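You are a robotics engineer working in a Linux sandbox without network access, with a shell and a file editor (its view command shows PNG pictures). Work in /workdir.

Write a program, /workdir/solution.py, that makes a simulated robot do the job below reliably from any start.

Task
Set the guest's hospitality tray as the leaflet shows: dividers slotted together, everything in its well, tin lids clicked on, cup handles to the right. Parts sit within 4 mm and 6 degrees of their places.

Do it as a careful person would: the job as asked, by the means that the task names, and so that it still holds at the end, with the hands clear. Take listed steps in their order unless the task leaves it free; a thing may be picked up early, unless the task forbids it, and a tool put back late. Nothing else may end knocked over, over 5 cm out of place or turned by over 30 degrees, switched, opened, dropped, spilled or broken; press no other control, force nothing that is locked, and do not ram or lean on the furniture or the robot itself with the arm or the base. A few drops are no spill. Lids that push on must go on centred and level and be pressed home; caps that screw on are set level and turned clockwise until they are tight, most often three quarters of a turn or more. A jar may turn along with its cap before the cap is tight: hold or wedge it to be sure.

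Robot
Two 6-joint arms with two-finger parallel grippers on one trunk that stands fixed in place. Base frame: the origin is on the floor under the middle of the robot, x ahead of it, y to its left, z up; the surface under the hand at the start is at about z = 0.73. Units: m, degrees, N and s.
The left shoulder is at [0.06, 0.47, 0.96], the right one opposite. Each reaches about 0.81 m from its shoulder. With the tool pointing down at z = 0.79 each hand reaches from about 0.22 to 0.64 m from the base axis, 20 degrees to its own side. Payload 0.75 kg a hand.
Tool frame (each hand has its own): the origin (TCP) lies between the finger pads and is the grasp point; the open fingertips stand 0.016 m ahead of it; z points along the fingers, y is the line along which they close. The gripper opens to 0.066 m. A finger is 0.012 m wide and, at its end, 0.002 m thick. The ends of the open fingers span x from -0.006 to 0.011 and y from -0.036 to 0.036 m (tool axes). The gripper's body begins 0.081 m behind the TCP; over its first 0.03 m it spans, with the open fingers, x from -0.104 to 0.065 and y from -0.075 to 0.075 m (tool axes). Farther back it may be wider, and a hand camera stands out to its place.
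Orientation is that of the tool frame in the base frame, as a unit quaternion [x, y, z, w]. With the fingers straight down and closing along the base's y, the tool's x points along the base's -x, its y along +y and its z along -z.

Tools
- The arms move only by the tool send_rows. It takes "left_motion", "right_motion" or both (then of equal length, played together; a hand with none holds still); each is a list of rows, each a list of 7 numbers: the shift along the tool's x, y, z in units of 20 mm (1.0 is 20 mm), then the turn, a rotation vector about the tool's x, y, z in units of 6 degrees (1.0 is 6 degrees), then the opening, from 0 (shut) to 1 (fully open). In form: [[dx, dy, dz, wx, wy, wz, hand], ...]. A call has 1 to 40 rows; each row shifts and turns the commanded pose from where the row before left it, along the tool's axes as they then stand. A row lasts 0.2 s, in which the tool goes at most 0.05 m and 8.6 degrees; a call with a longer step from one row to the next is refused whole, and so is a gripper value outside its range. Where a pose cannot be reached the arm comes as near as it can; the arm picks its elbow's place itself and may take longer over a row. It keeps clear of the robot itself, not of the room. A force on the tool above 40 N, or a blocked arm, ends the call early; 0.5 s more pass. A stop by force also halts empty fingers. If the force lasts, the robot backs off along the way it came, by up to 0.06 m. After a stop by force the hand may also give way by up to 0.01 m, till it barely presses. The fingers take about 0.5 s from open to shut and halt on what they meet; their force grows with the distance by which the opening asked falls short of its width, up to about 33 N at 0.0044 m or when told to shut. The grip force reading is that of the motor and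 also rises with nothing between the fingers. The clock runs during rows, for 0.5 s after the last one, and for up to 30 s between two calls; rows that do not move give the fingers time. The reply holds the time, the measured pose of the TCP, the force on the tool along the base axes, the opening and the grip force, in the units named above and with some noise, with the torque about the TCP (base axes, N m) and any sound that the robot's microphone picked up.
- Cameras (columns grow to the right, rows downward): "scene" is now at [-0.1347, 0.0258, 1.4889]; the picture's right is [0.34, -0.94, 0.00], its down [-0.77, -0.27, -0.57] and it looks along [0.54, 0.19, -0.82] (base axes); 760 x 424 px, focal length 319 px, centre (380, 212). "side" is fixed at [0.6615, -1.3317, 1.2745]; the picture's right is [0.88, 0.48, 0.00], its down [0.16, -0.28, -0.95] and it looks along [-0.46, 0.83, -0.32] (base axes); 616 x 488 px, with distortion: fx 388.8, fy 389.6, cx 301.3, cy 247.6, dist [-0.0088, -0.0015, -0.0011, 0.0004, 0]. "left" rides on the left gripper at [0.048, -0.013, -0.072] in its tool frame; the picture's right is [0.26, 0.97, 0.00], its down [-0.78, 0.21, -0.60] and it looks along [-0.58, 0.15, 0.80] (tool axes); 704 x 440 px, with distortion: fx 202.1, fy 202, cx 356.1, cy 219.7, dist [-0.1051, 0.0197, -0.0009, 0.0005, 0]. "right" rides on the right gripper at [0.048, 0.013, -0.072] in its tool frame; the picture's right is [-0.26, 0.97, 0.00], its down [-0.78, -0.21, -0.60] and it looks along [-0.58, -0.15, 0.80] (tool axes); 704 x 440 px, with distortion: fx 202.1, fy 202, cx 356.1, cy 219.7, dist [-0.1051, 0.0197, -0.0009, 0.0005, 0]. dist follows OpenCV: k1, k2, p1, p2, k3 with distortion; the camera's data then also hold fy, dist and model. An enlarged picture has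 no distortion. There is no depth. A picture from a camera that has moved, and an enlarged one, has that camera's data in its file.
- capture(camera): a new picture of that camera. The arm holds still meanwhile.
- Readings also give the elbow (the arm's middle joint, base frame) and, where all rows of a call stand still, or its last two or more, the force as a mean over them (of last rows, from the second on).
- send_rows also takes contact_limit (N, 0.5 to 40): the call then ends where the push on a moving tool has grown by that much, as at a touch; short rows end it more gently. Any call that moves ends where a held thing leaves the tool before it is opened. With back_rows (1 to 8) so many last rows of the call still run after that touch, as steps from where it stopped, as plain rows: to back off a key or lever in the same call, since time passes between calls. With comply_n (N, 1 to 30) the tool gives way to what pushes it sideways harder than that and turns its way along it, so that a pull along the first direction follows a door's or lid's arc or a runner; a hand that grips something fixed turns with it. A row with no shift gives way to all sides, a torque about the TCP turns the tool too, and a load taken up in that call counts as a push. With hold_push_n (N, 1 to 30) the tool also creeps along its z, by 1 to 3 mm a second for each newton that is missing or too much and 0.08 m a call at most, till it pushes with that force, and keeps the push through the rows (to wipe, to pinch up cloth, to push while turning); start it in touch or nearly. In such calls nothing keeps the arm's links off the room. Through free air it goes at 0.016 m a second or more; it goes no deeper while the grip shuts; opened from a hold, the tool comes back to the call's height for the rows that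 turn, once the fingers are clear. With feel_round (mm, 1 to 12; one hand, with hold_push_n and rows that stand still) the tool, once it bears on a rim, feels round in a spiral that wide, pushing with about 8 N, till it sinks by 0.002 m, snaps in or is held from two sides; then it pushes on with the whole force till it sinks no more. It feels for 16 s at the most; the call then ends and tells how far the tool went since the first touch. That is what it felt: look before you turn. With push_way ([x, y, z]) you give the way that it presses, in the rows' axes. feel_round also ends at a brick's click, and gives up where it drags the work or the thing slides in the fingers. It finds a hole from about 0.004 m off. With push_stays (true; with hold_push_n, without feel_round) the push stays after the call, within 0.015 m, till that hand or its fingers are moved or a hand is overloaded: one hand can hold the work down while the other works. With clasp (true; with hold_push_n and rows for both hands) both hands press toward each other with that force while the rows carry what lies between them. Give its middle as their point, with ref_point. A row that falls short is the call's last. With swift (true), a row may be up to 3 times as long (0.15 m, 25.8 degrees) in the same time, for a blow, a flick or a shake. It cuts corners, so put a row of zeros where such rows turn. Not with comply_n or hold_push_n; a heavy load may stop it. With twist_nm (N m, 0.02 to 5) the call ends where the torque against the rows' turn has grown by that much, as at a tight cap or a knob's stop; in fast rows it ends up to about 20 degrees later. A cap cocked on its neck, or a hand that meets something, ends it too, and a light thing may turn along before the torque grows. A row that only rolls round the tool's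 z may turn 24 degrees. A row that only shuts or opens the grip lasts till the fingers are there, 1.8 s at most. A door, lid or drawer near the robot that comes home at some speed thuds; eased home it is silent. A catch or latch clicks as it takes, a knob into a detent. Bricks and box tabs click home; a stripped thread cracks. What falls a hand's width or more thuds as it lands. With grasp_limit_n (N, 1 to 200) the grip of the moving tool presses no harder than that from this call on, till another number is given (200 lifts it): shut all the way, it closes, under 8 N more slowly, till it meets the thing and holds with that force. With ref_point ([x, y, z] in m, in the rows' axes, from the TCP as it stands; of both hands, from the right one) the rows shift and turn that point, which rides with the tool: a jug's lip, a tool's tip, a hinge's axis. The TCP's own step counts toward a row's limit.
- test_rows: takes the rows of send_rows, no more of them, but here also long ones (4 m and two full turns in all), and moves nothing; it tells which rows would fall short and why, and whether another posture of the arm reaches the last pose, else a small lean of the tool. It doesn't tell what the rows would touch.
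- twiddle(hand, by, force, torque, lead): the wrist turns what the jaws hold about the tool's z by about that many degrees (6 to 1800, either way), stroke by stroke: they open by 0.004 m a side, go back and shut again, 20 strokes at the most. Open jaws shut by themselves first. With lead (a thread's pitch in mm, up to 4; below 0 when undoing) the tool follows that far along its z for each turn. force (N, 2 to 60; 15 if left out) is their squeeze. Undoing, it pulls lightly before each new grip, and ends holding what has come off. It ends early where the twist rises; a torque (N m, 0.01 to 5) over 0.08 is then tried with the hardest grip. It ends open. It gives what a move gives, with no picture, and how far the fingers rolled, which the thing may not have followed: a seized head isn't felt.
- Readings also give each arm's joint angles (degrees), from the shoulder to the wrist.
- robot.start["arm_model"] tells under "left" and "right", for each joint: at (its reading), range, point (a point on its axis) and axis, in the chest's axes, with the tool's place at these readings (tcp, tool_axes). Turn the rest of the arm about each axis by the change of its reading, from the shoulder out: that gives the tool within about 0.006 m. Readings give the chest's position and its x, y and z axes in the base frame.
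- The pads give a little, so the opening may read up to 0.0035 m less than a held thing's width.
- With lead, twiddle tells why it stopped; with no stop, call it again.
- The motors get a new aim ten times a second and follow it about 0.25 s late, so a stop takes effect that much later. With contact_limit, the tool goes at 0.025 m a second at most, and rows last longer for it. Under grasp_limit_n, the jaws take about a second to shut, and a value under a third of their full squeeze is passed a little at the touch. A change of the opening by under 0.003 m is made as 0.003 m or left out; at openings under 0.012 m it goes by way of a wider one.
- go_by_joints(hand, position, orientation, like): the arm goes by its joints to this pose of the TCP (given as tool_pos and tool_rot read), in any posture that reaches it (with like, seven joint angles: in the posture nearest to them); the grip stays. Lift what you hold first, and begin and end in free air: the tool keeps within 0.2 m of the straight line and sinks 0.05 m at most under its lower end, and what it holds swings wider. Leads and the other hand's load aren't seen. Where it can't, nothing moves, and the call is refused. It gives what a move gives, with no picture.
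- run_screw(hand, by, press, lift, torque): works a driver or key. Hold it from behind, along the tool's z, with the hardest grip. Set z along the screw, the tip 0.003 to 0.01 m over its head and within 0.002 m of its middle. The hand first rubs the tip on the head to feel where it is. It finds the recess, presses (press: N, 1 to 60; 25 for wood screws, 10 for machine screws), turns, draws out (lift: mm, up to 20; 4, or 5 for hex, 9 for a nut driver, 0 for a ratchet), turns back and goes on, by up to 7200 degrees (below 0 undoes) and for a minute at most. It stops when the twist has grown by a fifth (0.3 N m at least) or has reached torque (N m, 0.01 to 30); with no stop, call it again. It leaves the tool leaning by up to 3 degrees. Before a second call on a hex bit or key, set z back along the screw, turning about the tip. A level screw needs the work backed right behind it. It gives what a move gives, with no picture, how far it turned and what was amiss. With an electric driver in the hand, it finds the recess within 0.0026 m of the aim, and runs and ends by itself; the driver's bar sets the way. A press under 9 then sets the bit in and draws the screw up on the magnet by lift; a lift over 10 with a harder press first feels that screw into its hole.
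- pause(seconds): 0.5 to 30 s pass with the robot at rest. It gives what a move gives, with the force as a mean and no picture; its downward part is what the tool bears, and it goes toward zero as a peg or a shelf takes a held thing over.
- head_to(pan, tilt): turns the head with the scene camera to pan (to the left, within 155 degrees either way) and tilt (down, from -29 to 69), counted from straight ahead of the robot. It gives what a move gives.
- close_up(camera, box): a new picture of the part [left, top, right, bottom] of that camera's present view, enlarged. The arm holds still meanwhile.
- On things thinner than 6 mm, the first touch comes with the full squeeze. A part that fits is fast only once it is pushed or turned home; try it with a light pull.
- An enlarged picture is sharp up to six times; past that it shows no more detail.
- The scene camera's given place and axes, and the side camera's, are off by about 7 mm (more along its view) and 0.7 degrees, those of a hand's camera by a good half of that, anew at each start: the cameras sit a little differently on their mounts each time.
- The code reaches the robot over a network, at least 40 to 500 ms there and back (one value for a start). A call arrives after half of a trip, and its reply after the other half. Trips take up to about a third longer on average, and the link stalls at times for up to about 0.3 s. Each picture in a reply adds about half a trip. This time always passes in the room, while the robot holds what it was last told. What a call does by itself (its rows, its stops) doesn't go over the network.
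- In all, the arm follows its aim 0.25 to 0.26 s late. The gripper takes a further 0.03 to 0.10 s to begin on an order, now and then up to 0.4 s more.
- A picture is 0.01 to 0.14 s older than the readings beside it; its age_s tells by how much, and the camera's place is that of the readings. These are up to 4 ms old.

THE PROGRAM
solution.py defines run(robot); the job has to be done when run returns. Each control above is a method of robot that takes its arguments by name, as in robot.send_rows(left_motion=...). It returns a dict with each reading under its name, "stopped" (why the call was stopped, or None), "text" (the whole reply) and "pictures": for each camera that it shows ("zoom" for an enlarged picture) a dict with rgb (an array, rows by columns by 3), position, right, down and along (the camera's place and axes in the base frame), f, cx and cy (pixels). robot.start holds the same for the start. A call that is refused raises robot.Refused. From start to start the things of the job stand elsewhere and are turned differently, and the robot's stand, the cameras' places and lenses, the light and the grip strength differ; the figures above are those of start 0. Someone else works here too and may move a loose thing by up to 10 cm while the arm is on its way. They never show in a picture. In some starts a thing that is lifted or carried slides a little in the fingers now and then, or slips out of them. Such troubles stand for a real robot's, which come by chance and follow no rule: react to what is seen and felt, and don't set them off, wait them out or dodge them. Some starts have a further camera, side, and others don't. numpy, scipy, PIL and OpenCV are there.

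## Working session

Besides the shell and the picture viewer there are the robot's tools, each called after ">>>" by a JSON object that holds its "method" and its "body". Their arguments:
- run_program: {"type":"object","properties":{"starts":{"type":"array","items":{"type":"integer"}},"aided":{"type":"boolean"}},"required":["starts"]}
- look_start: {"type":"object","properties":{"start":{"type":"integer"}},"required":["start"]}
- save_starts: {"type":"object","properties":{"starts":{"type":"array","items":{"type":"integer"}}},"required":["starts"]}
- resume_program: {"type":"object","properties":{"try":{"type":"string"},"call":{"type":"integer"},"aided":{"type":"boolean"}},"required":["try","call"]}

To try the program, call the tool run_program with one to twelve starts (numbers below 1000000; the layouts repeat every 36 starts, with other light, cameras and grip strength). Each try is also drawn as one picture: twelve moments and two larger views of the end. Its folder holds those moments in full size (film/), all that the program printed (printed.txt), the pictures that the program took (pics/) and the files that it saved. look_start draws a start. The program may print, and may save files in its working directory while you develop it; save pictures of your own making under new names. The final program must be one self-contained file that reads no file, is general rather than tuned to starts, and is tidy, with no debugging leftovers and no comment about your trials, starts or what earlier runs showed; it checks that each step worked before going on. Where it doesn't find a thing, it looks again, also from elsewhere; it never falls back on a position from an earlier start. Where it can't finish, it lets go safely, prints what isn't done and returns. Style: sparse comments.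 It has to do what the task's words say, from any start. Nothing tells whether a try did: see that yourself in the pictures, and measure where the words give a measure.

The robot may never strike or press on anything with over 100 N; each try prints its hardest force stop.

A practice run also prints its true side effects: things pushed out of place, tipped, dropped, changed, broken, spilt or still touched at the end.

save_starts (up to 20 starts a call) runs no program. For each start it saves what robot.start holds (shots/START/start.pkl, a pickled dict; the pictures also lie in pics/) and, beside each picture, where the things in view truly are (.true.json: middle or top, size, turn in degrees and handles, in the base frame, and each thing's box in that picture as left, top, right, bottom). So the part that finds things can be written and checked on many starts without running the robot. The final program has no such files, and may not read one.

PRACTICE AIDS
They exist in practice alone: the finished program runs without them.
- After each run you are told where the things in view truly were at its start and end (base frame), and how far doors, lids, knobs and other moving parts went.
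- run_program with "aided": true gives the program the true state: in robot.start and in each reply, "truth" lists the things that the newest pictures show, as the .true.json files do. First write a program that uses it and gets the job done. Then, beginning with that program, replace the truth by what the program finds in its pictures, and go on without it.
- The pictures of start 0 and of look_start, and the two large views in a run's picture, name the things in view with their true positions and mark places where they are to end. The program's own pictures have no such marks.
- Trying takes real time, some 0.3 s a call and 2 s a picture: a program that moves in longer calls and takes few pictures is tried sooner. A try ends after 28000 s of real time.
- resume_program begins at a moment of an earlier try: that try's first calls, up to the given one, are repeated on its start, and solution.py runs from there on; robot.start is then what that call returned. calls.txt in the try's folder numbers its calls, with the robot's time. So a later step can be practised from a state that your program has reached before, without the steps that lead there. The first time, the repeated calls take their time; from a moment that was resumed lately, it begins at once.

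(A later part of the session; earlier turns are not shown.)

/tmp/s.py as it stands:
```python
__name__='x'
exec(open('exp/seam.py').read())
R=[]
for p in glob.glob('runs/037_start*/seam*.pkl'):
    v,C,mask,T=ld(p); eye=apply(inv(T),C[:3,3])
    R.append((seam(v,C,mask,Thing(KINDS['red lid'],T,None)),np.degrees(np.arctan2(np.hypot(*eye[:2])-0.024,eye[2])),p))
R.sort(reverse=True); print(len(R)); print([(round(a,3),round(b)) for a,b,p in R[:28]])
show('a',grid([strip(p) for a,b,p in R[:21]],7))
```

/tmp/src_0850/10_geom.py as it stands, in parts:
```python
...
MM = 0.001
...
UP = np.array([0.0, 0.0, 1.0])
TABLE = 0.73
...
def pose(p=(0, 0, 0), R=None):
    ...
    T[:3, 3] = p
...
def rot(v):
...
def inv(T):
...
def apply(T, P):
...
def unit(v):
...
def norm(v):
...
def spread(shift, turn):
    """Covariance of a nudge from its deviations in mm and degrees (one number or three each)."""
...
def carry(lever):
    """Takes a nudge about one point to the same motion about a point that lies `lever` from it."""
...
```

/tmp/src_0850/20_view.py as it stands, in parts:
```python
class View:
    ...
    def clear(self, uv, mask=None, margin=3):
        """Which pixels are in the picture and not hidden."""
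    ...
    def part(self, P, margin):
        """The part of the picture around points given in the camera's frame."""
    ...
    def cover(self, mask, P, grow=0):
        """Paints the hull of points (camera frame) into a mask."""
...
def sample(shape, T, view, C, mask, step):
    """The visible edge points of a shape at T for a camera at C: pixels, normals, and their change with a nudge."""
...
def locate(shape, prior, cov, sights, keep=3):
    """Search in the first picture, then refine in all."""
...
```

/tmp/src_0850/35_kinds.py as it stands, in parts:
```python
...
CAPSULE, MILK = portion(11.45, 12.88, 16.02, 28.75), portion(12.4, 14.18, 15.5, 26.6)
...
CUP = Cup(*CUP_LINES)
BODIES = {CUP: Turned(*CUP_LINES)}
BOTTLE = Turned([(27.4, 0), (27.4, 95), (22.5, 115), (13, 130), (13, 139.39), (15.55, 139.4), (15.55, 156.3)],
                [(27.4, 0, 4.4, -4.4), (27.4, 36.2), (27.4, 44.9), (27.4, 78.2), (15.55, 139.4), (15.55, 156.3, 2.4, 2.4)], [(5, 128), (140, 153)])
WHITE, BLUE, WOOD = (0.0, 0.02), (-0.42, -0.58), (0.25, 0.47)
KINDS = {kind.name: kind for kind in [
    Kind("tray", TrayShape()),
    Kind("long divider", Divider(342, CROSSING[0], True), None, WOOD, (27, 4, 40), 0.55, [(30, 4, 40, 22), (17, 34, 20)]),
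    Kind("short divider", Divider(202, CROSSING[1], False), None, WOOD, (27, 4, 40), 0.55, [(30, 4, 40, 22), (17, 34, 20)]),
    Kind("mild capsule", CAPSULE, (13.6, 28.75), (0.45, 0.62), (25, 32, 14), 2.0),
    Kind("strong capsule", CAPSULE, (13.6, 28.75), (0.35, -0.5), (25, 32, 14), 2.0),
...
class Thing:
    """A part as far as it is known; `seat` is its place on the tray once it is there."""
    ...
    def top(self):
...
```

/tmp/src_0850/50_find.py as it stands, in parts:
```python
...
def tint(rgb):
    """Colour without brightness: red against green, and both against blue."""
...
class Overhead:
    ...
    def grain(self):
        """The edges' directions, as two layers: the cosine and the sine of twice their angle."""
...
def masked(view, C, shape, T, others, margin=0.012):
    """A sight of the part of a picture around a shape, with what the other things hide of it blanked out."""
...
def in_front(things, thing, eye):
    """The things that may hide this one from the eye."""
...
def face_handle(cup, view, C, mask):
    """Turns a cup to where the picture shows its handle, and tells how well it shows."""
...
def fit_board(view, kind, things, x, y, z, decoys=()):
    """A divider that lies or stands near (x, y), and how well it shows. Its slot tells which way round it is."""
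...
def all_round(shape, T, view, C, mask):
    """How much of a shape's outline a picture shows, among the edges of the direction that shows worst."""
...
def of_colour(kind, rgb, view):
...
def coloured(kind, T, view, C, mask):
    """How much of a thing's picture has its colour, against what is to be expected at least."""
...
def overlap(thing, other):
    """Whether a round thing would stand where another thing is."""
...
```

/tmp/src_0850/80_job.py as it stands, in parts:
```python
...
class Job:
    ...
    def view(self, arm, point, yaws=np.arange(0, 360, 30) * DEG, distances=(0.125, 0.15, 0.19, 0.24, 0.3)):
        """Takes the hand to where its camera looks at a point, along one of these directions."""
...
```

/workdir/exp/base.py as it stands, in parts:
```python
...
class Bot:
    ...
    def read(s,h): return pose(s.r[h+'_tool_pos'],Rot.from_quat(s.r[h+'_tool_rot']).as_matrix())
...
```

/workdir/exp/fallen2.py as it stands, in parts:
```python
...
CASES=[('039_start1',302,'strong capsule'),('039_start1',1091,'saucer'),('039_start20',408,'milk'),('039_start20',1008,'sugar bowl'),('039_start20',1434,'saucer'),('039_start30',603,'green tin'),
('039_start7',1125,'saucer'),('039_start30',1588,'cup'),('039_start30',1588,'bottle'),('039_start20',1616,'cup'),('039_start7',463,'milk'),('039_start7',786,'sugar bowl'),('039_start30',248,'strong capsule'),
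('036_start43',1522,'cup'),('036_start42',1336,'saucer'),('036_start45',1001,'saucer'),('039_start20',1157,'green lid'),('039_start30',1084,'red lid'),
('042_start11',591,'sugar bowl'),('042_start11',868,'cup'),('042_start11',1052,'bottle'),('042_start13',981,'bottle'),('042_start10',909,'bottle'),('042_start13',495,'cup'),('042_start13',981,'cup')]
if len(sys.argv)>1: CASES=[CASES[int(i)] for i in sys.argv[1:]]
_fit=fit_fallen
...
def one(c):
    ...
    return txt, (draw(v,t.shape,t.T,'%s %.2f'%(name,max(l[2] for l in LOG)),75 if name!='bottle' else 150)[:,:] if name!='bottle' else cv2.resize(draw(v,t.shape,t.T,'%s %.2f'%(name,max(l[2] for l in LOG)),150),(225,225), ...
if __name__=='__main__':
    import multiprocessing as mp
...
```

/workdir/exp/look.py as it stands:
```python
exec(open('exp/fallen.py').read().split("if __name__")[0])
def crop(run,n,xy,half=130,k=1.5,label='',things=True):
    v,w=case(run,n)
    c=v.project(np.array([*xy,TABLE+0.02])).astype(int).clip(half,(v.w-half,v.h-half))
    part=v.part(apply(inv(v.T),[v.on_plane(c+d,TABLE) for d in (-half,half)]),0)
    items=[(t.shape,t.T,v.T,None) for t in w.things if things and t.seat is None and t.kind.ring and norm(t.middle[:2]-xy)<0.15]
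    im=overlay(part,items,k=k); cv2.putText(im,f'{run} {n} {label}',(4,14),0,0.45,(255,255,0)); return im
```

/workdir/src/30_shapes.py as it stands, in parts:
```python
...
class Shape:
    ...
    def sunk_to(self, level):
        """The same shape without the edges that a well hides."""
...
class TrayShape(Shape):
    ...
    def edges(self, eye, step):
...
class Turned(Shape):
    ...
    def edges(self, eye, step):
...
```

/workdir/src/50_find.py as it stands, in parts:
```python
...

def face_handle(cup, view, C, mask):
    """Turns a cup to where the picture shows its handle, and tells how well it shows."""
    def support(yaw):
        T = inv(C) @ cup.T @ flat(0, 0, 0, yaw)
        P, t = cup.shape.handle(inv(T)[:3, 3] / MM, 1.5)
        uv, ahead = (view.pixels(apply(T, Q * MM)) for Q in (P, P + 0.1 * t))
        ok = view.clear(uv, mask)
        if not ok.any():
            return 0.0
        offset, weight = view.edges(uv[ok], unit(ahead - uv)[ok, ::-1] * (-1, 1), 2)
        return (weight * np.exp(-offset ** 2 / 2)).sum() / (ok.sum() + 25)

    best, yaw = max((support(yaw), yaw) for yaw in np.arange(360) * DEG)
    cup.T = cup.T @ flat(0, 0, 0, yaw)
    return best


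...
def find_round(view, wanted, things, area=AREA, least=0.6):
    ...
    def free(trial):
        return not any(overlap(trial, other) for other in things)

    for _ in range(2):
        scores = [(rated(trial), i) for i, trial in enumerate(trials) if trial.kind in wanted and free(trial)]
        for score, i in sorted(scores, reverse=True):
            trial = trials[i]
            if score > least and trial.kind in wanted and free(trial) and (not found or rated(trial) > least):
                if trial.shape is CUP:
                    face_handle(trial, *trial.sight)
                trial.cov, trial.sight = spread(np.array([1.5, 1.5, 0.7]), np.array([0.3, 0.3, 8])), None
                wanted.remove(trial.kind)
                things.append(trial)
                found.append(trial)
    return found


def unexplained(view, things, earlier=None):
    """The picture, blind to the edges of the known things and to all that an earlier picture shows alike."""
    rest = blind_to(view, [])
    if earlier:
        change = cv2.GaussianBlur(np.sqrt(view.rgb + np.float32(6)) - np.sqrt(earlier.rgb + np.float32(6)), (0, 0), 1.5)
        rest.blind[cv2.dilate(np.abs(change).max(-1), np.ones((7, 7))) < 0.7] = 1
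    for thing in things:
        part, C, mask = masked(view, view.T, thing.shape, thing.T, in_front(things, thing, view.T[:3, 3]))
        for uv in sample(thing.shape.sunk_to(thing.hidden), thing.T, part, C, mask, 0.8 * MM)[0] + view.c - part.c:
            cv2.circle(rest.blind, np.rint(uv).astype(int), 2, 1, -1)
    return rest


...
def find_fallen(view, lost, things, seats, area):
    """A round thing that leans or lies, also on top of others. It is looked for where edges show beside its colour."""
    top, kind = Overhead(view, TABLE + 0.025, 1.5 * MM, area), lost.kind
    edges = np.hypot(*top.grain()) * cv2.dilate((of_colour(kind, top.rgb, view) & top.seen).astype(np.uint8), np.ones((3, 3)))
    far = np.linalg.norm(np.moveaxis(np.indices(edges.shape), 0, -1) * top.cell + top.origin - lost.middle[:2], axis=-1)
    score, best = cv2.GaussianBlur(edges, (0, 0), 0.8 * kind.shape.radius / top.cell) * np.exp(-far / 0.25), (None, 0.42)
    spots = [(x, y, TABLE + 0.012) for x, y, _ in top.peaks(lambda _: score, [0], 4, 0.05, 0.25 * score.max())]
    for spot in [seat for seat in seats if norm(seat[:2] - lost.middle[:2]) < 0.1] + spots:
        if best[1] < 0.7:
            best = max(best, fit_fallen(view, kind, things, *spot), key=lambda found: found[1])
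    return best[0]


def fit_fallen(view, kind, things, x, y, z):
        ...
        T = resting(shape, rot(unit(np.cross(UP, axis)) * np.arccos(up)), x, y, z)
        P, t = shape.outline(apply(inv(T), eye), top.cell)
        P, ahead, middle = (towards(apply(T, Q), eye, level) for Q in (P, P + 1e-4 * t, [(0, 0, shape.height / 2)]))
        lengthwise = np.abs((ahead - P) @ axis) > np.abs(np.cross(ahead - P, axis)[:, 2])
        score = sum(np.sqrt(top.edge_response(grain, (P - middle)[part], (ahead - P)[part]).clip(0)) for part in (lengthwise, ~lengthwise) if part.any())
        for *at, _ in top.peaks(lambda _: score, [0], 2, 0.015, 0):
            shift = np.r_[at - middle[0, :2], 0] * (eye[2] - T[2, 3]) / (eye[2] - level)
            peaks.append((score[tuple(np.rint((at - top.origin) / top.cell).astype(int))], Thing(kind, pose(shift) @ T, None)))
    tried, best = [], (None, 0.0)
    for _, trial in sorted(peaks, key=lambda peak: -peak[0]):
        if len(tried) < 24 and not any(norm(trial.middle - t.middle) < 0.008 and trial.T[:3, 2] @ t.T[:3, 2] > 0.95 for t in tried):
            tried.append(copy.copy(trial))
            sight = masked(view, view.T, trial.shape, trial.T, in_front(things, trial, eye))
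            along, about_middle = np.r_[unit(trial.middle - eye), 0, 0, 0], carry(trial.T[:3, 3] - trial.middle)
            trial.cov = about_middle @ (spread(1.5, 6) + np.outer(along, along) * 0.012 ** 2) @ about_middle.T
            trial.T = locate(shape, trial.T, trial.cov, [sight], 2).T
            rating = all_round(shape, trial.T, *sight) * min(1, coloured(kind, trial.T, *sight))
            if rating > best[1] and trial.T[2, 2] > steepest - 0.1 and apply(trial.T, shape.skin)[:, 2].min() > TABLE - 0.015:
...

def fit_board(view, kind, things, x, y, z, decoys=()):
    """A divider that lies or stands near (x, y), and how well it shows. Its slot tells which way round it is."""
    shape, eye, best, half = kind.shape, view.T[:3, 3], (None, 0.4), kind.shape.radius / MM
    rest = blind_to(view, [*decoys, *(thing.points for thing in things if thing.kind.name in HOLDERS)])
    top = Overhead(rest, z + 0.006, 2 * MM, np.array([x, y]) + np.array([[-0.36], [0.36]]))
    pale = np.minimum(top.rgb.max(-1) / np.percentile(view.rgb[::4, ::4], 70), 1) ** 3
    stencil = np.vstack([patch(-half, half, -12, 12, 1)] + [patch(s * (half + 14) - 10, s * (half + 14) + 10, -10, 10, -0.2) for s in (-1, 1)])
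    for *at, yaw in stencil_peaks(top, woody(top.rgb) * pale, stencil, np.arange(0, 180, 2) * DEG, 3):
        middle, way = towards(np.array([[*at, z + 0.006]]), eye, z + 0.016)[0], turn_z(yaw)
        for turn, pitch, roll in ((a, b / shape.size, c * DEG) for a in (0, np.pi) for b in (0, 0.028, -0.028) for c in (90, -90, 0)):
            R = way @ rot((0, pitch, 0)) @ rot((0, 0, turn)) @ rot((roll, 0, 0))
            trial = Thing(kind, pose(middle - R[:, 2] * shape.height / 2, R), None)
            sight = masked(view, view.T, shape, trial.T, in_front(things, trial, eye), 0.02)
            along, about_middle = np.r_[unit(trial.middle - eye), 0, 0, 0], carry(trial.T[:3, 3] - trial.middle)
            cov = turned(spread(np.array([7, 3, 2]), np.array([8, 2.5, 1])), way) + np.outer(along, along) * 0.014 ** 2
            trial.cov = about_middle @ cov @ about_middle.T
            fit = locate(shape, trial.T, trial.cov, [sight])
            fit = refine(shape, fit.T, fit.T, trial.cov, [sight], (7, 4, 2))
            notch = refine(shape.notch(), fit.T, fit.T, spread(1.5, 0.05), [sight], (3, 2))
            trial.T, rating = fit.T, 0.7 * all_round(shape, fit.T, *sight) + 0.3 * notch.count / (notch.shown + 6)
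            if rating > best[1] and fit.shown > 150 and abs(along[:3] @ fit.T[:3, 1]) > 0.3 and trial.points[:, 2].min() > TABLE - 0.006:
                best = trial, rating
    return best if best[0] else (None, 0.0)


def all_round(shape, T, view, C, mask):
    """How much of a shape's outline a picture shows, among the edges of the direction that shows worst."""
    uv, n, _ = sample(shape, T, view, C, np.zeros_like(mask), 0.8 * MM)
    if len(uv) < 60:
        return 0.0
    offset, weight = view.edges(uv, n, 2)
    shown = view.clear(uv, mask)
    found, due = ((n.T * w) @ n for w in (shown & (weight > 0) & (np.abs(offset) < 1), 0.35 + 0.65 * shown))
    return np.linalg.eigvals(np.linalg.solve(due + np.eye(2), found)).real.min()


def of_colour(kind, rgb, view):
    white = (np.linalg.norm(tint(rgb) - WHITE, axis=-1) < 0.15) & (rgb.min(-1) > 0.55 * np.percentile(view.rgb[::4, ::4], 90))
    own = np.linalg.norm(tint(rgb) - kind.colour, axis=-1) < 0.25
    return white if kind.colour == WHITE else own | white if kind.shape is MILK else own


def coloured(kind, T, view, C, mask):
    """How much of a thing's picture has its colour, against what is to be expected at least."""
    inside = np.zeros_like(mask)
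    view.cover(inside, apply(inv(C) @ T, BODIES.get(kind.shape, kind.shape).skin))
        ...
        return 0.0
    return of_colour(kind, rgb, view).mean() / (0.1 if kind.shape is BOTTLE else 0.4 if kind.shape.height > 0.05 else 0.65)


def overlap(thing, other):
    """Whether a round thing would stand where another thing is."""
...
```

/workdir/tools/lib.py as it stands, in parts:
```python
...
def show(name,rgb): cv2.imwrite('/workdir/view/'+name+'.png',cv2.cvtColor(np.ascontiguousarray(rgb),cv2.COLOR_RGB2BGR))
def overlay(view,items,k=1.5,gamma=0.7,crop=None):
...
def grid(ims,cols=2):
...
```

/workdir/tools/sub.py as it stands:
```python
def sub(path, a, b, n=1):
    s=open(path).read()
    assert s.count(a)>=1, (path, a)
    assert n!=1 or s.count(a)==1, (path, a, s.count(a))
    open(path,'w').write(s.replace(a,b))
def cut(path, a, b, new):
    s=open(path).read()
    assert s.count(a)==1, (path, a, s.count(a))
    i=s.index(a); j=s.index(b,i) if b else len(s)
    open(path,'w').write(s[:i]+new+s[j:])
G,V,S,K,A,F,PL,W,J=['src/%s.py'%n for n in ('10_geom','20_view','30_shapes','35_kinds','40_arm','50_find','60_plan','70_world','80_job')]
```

View /workdir/view/a.png

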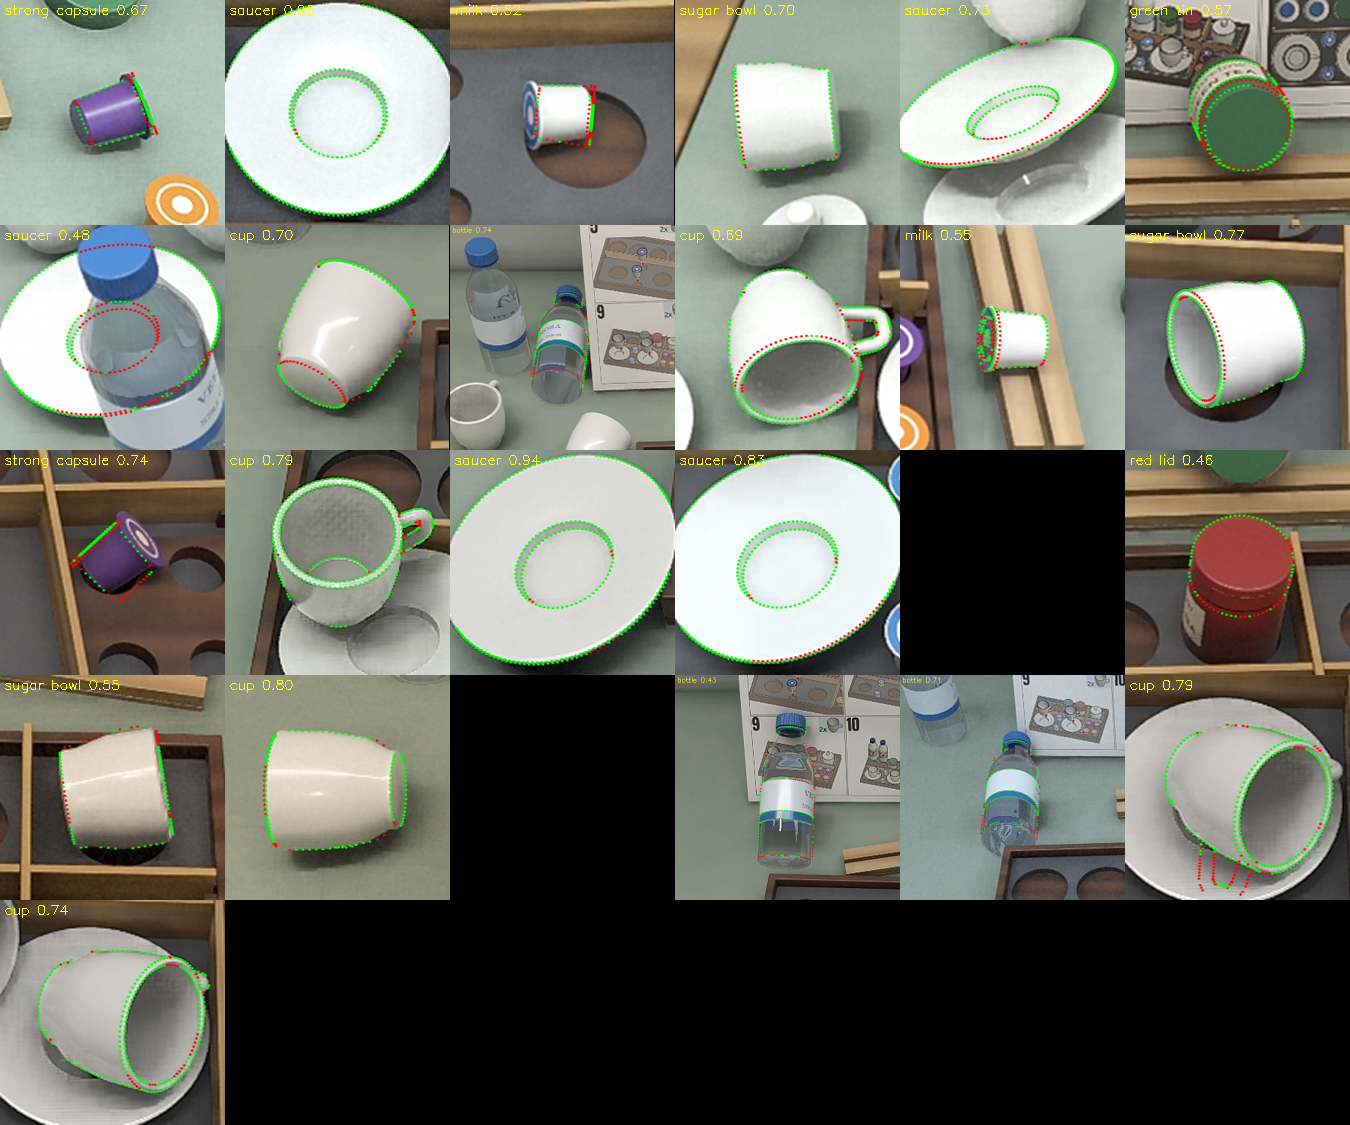

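```bash
cd /workdir; cat > /tmp/e.py <<'EOF'
exec(open('tools/sub.py').read())
cut(F,'''    tried, best = [], (None, 0.0)
    for _, trial in sorted(peaks''','''def fit_board(''','''
    def fitted(trial):
        trial, sight = copy.copy(trial), masked(view, view.T, trial.shape, trial.T, in_front(things, trial, eye))
        along, about_middle = np.r_[unit(trial.middle - eye), 0, 0, 0], carry(trial.T[:3, 3] - trial.middle)
        trial.cov = about_middle @ (spread(1.5, 6) + np.outer(along, along) * 0.012 ** 2) @ about_middle.T
        trial.T = locate(shape, trial.T, trial.cov, [sight], 2).T
        possible = trial.T[2, 2] > steepest - 0.1 and apply(trial.T, shape.skin)[:, 2].min() > TABLE - 0.015
        return trial, possible * all_round(shape, trial.T, *sight) * min(1, coloured(kind, trial.T, *sight)), sight

    def look_alikes(trial):
        axis, sight = trial.T[:3, 2], unit(trial.middle - eye)
        for way, slide in ((a * axis - b * sight * (axis @ sight), c) for a, b in ((1, 0), (1, 2), (-1, 0), (-1, -2)) for c in (-0.08, 0, 0.08)):
            R = rot(unit(np.cross(UP, way)) * np.arccos(np.clip(way[2], -1, 1)))
            yield Thing(kind, pose(trial.middle + way * shape.height * (slide - 0.5), R), None)

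    tried = []
    for _, trial in sorted(peaks, key=lambda peak: -peak[0]):
        if len(tried) < 24 and not any(norm(trial.middle - t.middle) < 0.008 and trial.T[:3, 2] @ t.T[:3, 2] > 0.95 for t in tried):
            tried.append(trial)
    best = max(map(fitted, tried), key=lambda found: found[1], default=(None, 0.0))
    if best[1] < 0.25:
        return None, 0.0
    trial, rating, sight = max(best, *map(fitted, look_alikes(best[0])), key=lambda found: found[1])
    if trial.shape is CUP:
        face_handle(trial, *sight)
    return trial, rating


''')
sub(F,'''        ok = view.clear(uv, mask)
        if not ok.any():
            return 0.0
        offset, weight = view.edges(uv[ok], unit(ahead - uv)[ok, ::-1] * (-1, 1), 2)
        return (weight * np.exp(-offset ** 2 / 2)).sum() / (ok.sum() + 25)
''','''        ok = view.clear(uv, mask)
        offset, weight = view.edges(uv[ok], unit(ahead - uv)[ok, ::-1] * (-1, 1), 2) if ok.any() else np.zeros((2, 0))
        return ((weight * np.exp(-offset ** 2 / 2)).sum() + 4 * hiding) / (ok.sum() + 25)
''')
sub(F,'''def face_handle(cup, view, C, mask):
    """Turns a cup to where the picture shows its handle, and tells how well it shows."""''','''def face_handle(cup, view, C, mask, hiding=False):
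    """Turns a cup to where the picture shows its handle, or else hides it, and tells how well it shows."""''')
sub(F,'''    if trial.shape is CUP:
        face_handle(trial, *sight)
    return trial, rating''','''    if trial.shape is CUP:
        face_handle(trial, *sight, True)
    return trial, rating''')
EOF
python /tmp/e.py; grep -n "def cut" -A8 tools/sub.py; time python exp/fallen2.py 0 2 5 7 9 10 12 17 18 19 20 21 22 23 24
```

```text
6:def cut(path, a, b, new):
7-    s=open(path).read()
8-    assert s.count(a)==1, (path, a, s.count(a))
9-    i=s.index(a); j=s.index(b,i) if b else len(s)
10-    open(path,'w').write(s[:i]+new+s[j:])
11-G,V,S,K,A,F,PL,W,J=['src/%s.py'%n for n in ('10_geom','20_view','30_shapes','35_kinds','40_arm','50_find','60_plan','70_world','80_job')]
039_start1 strong capsule [(374, -276, 0.67)] 4 s [ 371. -276.  758.] tilt 64
039_start20 milk [(410, -46, 0.54), (655, 144, 0.34), (371, -250, 0.0), (587, -87, 0.0)] 11 s [413. -48. 758.] tilt 88
039_start30 green tin [(640, -146, 0.58), (590, -141, 0.58), (611, -186, 0.58), (618, -101, 0.58)] 18 s [ 598. -137.  785.] tilt 57
039_start30 cup [(509, 144, 0.7)] 5 s [519. 141. 760.] tilt 81
039_start20 cup [(413, 188, 0.69), (587, 376, 0.45), (462, 186, 0.69), (434, 142, 0.69)] 17 s [430. 181. 757.] tilt 85
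039_start7 milk [(448, -254, 0.6), (377, -248, 0.0), (524, -240, 0.0), (596, -126, 0.0)] 10 s [ 448. -251.  759.] tilt 86
039_start30 strong capsule [(420, -198, 0.74)] 3 s [ 415. -193.  757.] tilt 70
039_start30 red lid [(494, -129, 0.47), (498, -128, 0.34), (548, -134, 0.33)] 9 s [ 488. -127.  802.] tilt 7
042_start11 sugar bowl [(461, -64, 0.58)] 4 s [429. -62. 792.] tilt 80
042_start11 cup [(346, 178, 0.32), (462, 315, 0.82)] 9 s [462. 314. 751.] tilt 86
042_start11 bottle [(460, 92, 0.27), (472, -15, 0.26), (509, 95, 0.42)] 23 s none
042_start13 bottle [(563, 168, 0.49), (709, 178, 0.35), (564, 218, 0.49)] 25 s [574. 165. 788.] tilt 65
042_start10 bottle [(608, 258, 0.8)] 8 s [624. 261. 755.] tilt 91
042_start13 cup [(314, -12, 0.82)] 5 s [310. -18. 772.] tilt 63
042_start13 cup [(325, -18, 0.74)] 5 s [322. -29. 771.] tilt 63
real	1m20.019s
user	2m38.028s
sys	0m0.550s
```

View /workdir/view/a.png

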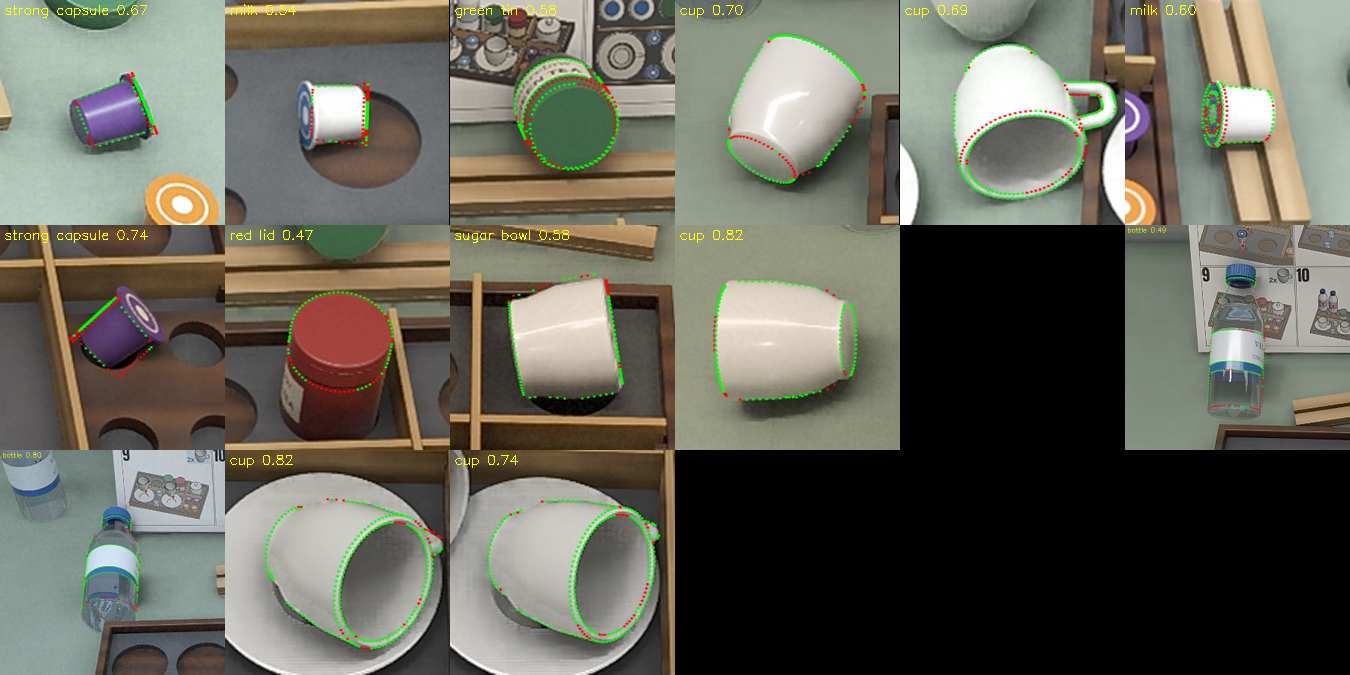

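```bash
cd /workdir; cat > exp/c5.py <<'EOF'
src=open('exp/fallen2.py').read().split("if __name__")[0].replace("if len(sys.argv)>1: CASES=[CASES[int(i)] for i in sys.argv[1:]]","")
exec(src)
_ar=all_round; REC=[]
def all_round(shape,T,view,C,mask):
    r=_ar(shape,T,view,C,mask); REC.append((r,shape,T,view,C,mask)); return r
ims=[]
for i in sys.argv[1:]:
    REC.clear(); txt,_=one(CASES[int(i)]); kind=KINDS[CASES[int(i)][2]]
    got=[]
    for r,shape,T,view,C,mask in sorted(REC,key=lambda x:-x[0]):
        if len(got)<6 and not any(T[:3,2]@U[:3,2]>0.9 and norm(T[:3,3]-U[:3,3])<0.02 for U in got):
            got.append(T); v=copy.copy(view); v.rgb=view.rgb.copy(); v.rgb[mask>0]=v.rgb[mask>0]*0.6+(0,0,80)
            im=overlay(v,[(shape,T,C,np.zeros_like(mask))],k=240/max(v.w,v.h)); cv2.putText(im,'%.2f c%.1f t%.0f z%.0f'%(r,coloured(kind,T,view,C,mask),np.degrees(np.arccos(T[2,2])),apply(T,shape.skin)[:,2].min()*1000),(3,12),0,0.42,(255,255,0)); ims.append(im)
    ims+=[np.zeros((9,9,3),np.uint8)]*(6-len(got))
show('a',grid(ims,6))
EOF
python exp/c5.py 2 12 18 20
```

```text
(no output)
```

View /workdir/view/a.png

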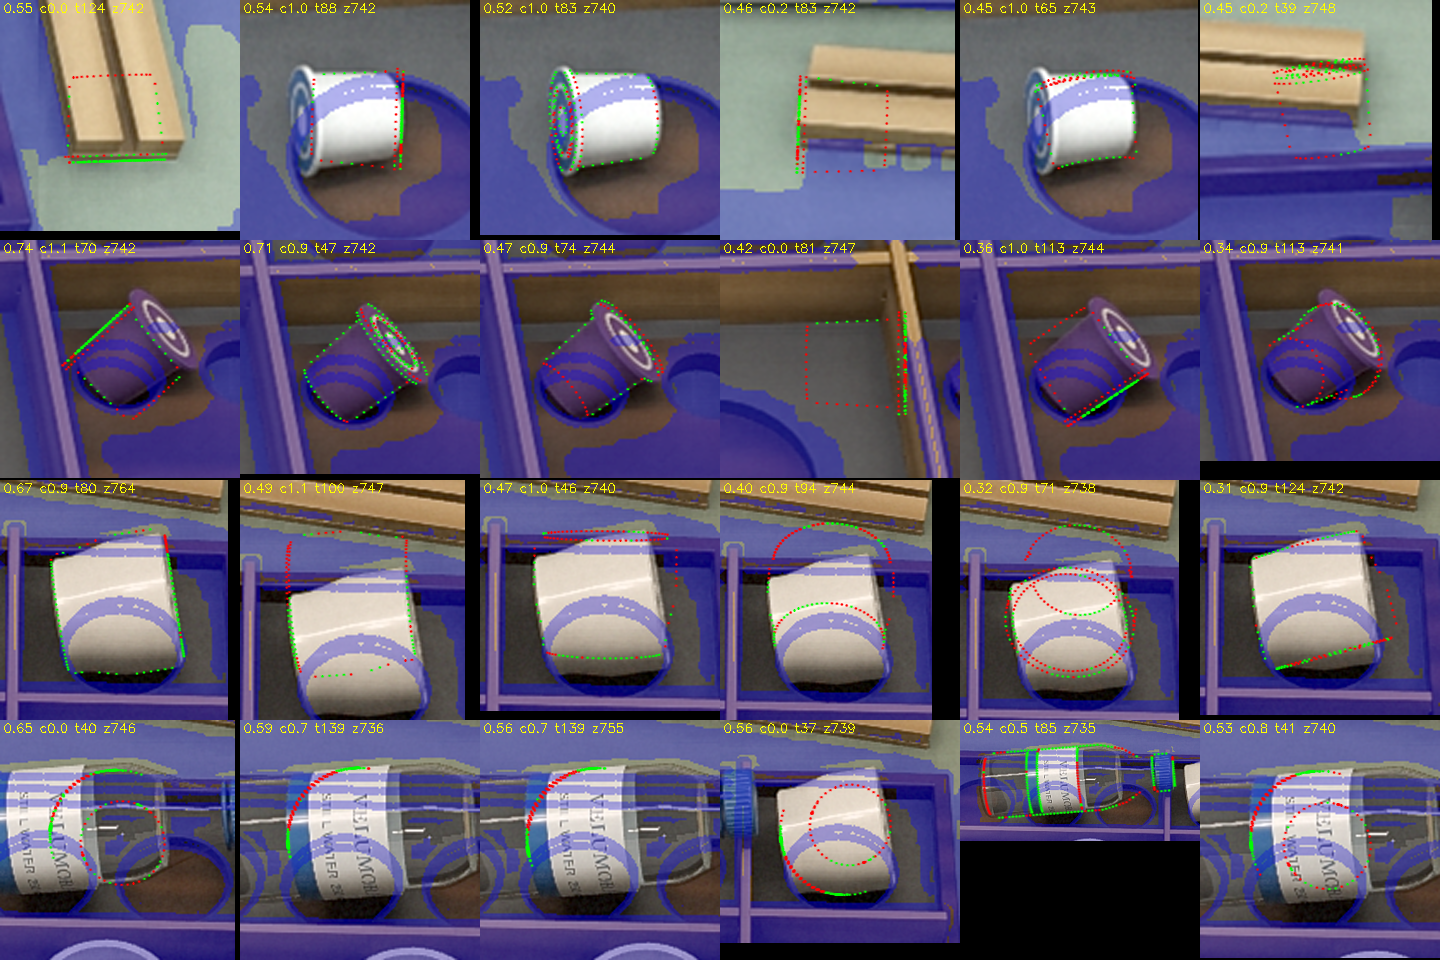

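```bash
cd /workdir; cat > /tmp/e.py <<'EOF'
exec(open('tools/sub.py').read())
sub(F,'''        for uv in sample(thing.shape.sunk_to(thing.hidden), thing.T, part, C, mask, 0.8 * MM)[0] + view.c - part.c:
            cv2.circle(rest.blind, np.rint(uv).astype(int), 2, 1, -1)
''','''        uv, n, _ = sample(thing.shape.sunk_to(thing.hidden), thing.T, part, C, mask, 0.8 * MM)
        for at in uv[part.edges(uv, n, 3)[1] > 0] + view.c - part.c if len(uv) else []:
            cv2.circle(rest.blind, np.rint(at).astype(int), 2, 1, -1)
''')
sub(F,'''    if len(uv) < 60:
        return 0.0
    offset, weight = view.edges(uv, n, 2)
''','''    apart = np.unique(uv // 2.5, axis=0, return_index=True)[1]
    uv, n = uv[apart], n[apart]
    if len(uv) < 40:
        return 0.0
    offset, weight = view.edges(uv, n, 2)
''')
sub(F,'''own | white if kind.shape is MILK else own''','''own | white if kind.colour == BLUE else own''')
sub(F,'''(0.1 if kind.shape is BOTTLE else''','''(0.28 if kind.shape is BOTTLE else''')
EOF
python /tmp/e.py; time python exp/fallen2.py
```

```text
039_start1 strong capsule [(374, -276, 0.54)] 3 s [ 370. -276.  761.] tilt 114
039_start1 saucer [(370, -12, 0.94)] 7 s [364. -11. 754.] tilt 7
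039_start20 milk [(413, -45, 0.59), (655, 144, 0.32), (371, -250, 0.0), (587, -87, 0.0)] 12 s [415. -46. 755.] tilt 83
039_start20 sugar bowl [(596, 429, 0.77)] 5 s [613. 446. 757.] tilt 78
039_start20 saucer [(414, 267, 0.76)] 6 s [442. 300. 750.] tilt 22
039_start30 green tin [(640, -146, 0.55), (590, -141, 0.55), (611, -186, 0.57), (618, -101, 0.57)] 21 s [ 602. -138.  781.] tilt 57
039_start7 saucer [(476, 234, 0.48), (504, 274, 0.49), (436, 262, 0.49), (431, 213, 0.49)] 22 s [456. 252. 742.] tilt 0
039_start30 cup [(509, 144, 0.76)] 5 s [523. 142. 754.] tilt 86
039_start30 bottle [(509, 144, 0.38), (667, 117, 0.74)] 16 s [696. 192. 753.] tilt 91
039_start20 cup [(428, 174, 0.67), (587, 376, 0.41), (384, 198, 0.68), (468, 202, 0.69)] 18 s [430. 181. 757.] tilt 85
039_start7 milk [(448, -254, 0.61), (377, -248, 0.0), (524, -240, 0.0), (596, -126, 0.0)] 11 s [ 448. -251.  759.] tilt 86
039_start7 sugar bowl [(426, -63, 0.81)] 4 s [426. -66. 765.] tilt 79
039_start30 strong capsule [(419, -196, 0.79)] 4 s [ 416. -194.  762.] tilt 47
036_start43 cup [(440, 104, 0.9)] 5 s [440. 112. 781.] tilt 10
036_start42 saucer [(300, 201, 0.94)] 6 s [313. 180. 745.] tilt 9
036_start45 saucer [(306, 83, 0.93)] 8 s [299.  65. 756.] tilt 11
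039_start20 green lid [(511, -17, 0.0), (560, 52, 0.0), (515, -14, 0.0)] 10 s none
039_start30 red lid [(494, -129, 0.51), (500, -128, 0.39), (550, -134, 0.39)] 10 s [ 487. -127.  802.] tilt 10
042_start11 sugar bowl [(461, -66, 0.58)] 5 s [460. -62. 779.] tilt 96
042_start11 cup [(346, 178, 0.34), (462, 315, 0.81)] 10 s [462. 314. 751.] tilt 86
042_start11 bottle [(466, 77, 0.63), (466, 315, 0.31), (468, 126, 0.65), (324, 64, 0.58)] 35 s [458.  48. 768.] tilt 85
042_start13 bottle [(587, 163, 0.61), (621, 69, 0.42), (352, 28, 0.38), (637, 162, 0.63)] 35 s [571. 164. 791.] tilt 65
042_start10 bottle [(728, 221, 0.34), (373, 178, 0.28), (713, 117, 0.4), (720, 171, 0.4)] 29 s none
042_start13 cup [(314, -12, 0.8)] 5 s [309. -18. 774.] tilt 63
042_start13 cup [(325, -18, 0.78)] 5 s [321. -28. 773.] tilt 63
real	2m36.322s
user	5m3.960s
sys	0m0.872s
```

View /workdir/view/a.png

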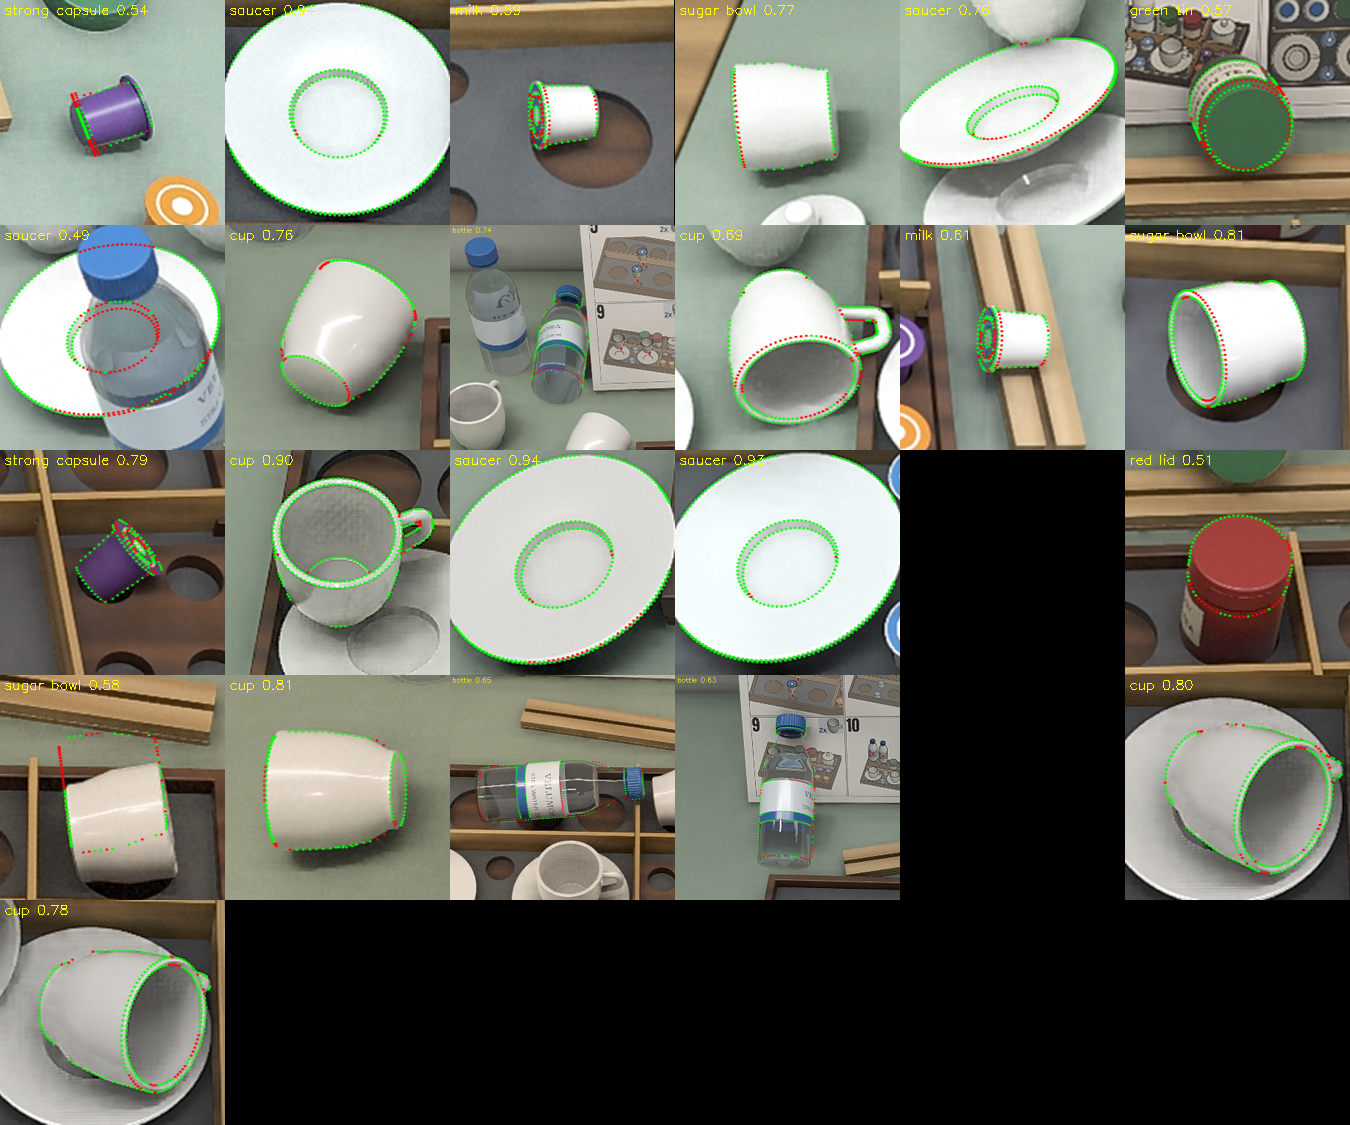

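```bash
cd /workdir; cat > /tmp/e.py <<'EOF'
exec(open('tools/sub.py').read())
cut(F,'''def of_colour(''','''def overlap(''','''def of_colour(colours, rgb, view):
    bright = rgb.min(-1) > 0.55 * np.percentile(view.rgb[::4, ::4], 90)
    off = {colour: np.linalg.norm(tint(rgb) - colour, axis=-1) for colour in colours}
    return np.any([bright & (off[colour] < 0.15) if colour == WHITE else off[colour] < 0.25 for colour in colours], 0)


def coloured(kind, T, view, C, mask):
    """How much of a thing's picture has its colours, and how much of a band around it."""
    inside, around, P = np.zeros_like(mask), np.zeros_like(mask), apply(inv(C) @ T, BODIES.get(kind.shape, kind.shape).skin)
    view.cover(inside, P)
    view.cover(around, P, 0.006 * view.f[0] / max(P[:, 2].mean(), 0.05))
    found = of_colour([kind.colour, WHITE] if kind.colour == BLUE else [kind.colour], view.rgb, view)
    return [found[(part > 0) & (mask == 0)].sum() / (np.sum((part > 0) & (mask == 0)) + 30) for part in (inside, around - inside)]


''')
sub(F,'''    edges = np.hypot(*top.grain()) * cv2.dilate((of_colour(kind, top.rgb, view) & top.seen)''','''    colours = [kind.colour, WHITE] if kind.shape is MILK else [kind.colour]
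    edges = np.hypot(*top.grain()) * cv2.dilate((of_colour(colours, top.rgb, view) & top.seen)''')
sub(F,'''        return trial, possible * all_round(shape, trial.T, *sight) * min(1, coloured(kind, trial.T, *sight)), sight
''','''        inside, around = coloured(kind, trial.T, *sight)
        rating = possible * all_round(shape, trial.T, *sight) * min(1, inside / (0.28 if shape is BOTTLE else 0.4 if shape.height > 0.05 else 0.62))
        return rating * (1 + inside - around), rating, trial, sight
''')
sub(F,'''    best = max(map(fitted, tried), key=lambda found: found[1], default=(None, 0.0))
    if best[1] < 0.25:
        return None, 0.0
    trial, rating, sight = max(best, *map(fitted, look_alikes(best[0])), key=lambda found: found[1])
''','''    fits = sorted(map(fitted, tried), key=lambda fit: -fit[0])
    fits += [fitted(trial) for fit in fits[:2] if fit[1] > 0.25 for trial in look_alikes(fit[2])]
    _, rating, trial, sight = max(fits, key=lambda fit: fit[0], default=(0, 0.0, None, None))
''')
sub(F,'''    if trial.shape is CUP:
        face_handle(trial, *sight, True)''','''    if trial and trial.shape is CUP:
        face_handle(trial, *sight, True)''')
EOF
python /tmp/e.py; time python exp/fallen2.py 0 2 3 5 8 9 12 18 20 21 22 23
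```

```text
039_start1 strong capsule [(374, -276, 0.57)] 5 s [ 371. -276.  759.] tilt 65
039_start20 milk [(413, -45, 0.59), (655, 144, 0.32), (371, -250, 0.16), (587, -87, 0.13)] 14 s [415. -46. 755.] tilt 83
039_start20 sugar bowl [(596, 429, 0.76)] 6 s [611. 447. 758.] tilt 76
039_start30 green tin [(640, -146, 0.55), (590, -141, 0.55), (611, -186, 0.57), (618, -101, 0.57)] 25 s [ 602. -138.  781.] tilt 57
039_start30 bottle [(683, 194, 0.66), (767, 192, 0.66), (431, -34, 0.46), (358, -36, 0.39)] 42 s [712. 192. 755.] tilt 103
039_start20 cup [(428, 174, 0.67), (587, 376, 0.39), (384, 198, 0.7), (468, 202, 0.69)] 24 s [430. 181. 757.] tilt 85
039_start30 strong capsule [(419, -196, 0.81)] 5 s [ 416. -194.  762.] tilt 47
042_start11 sugar bowl [(461, -66, 0.74)] 5 s [445. -64. 770.] tilt 78
042_start11 bottle [(461, 93, 0.64), (470, -18, 0.59), (510, 95, 0.66)] 32 s [455.  47. 771.] tilt 82
042_start13 bottle [(563, 168, 0.66), (709, 178, 0.41), (564, 218, 0.64)] 35 s [574. 165. 789.] tilt 65
042_start10 bottle [(608, 258, 0.41), (698, 268, 0.39)] 20 s none
042_start13 cup [(314, -12, 0.8)] 8 s [309. -18. 774.] tilt 63
real	1m53.534s
user	3m42.635s
sys	0m0.554s
```

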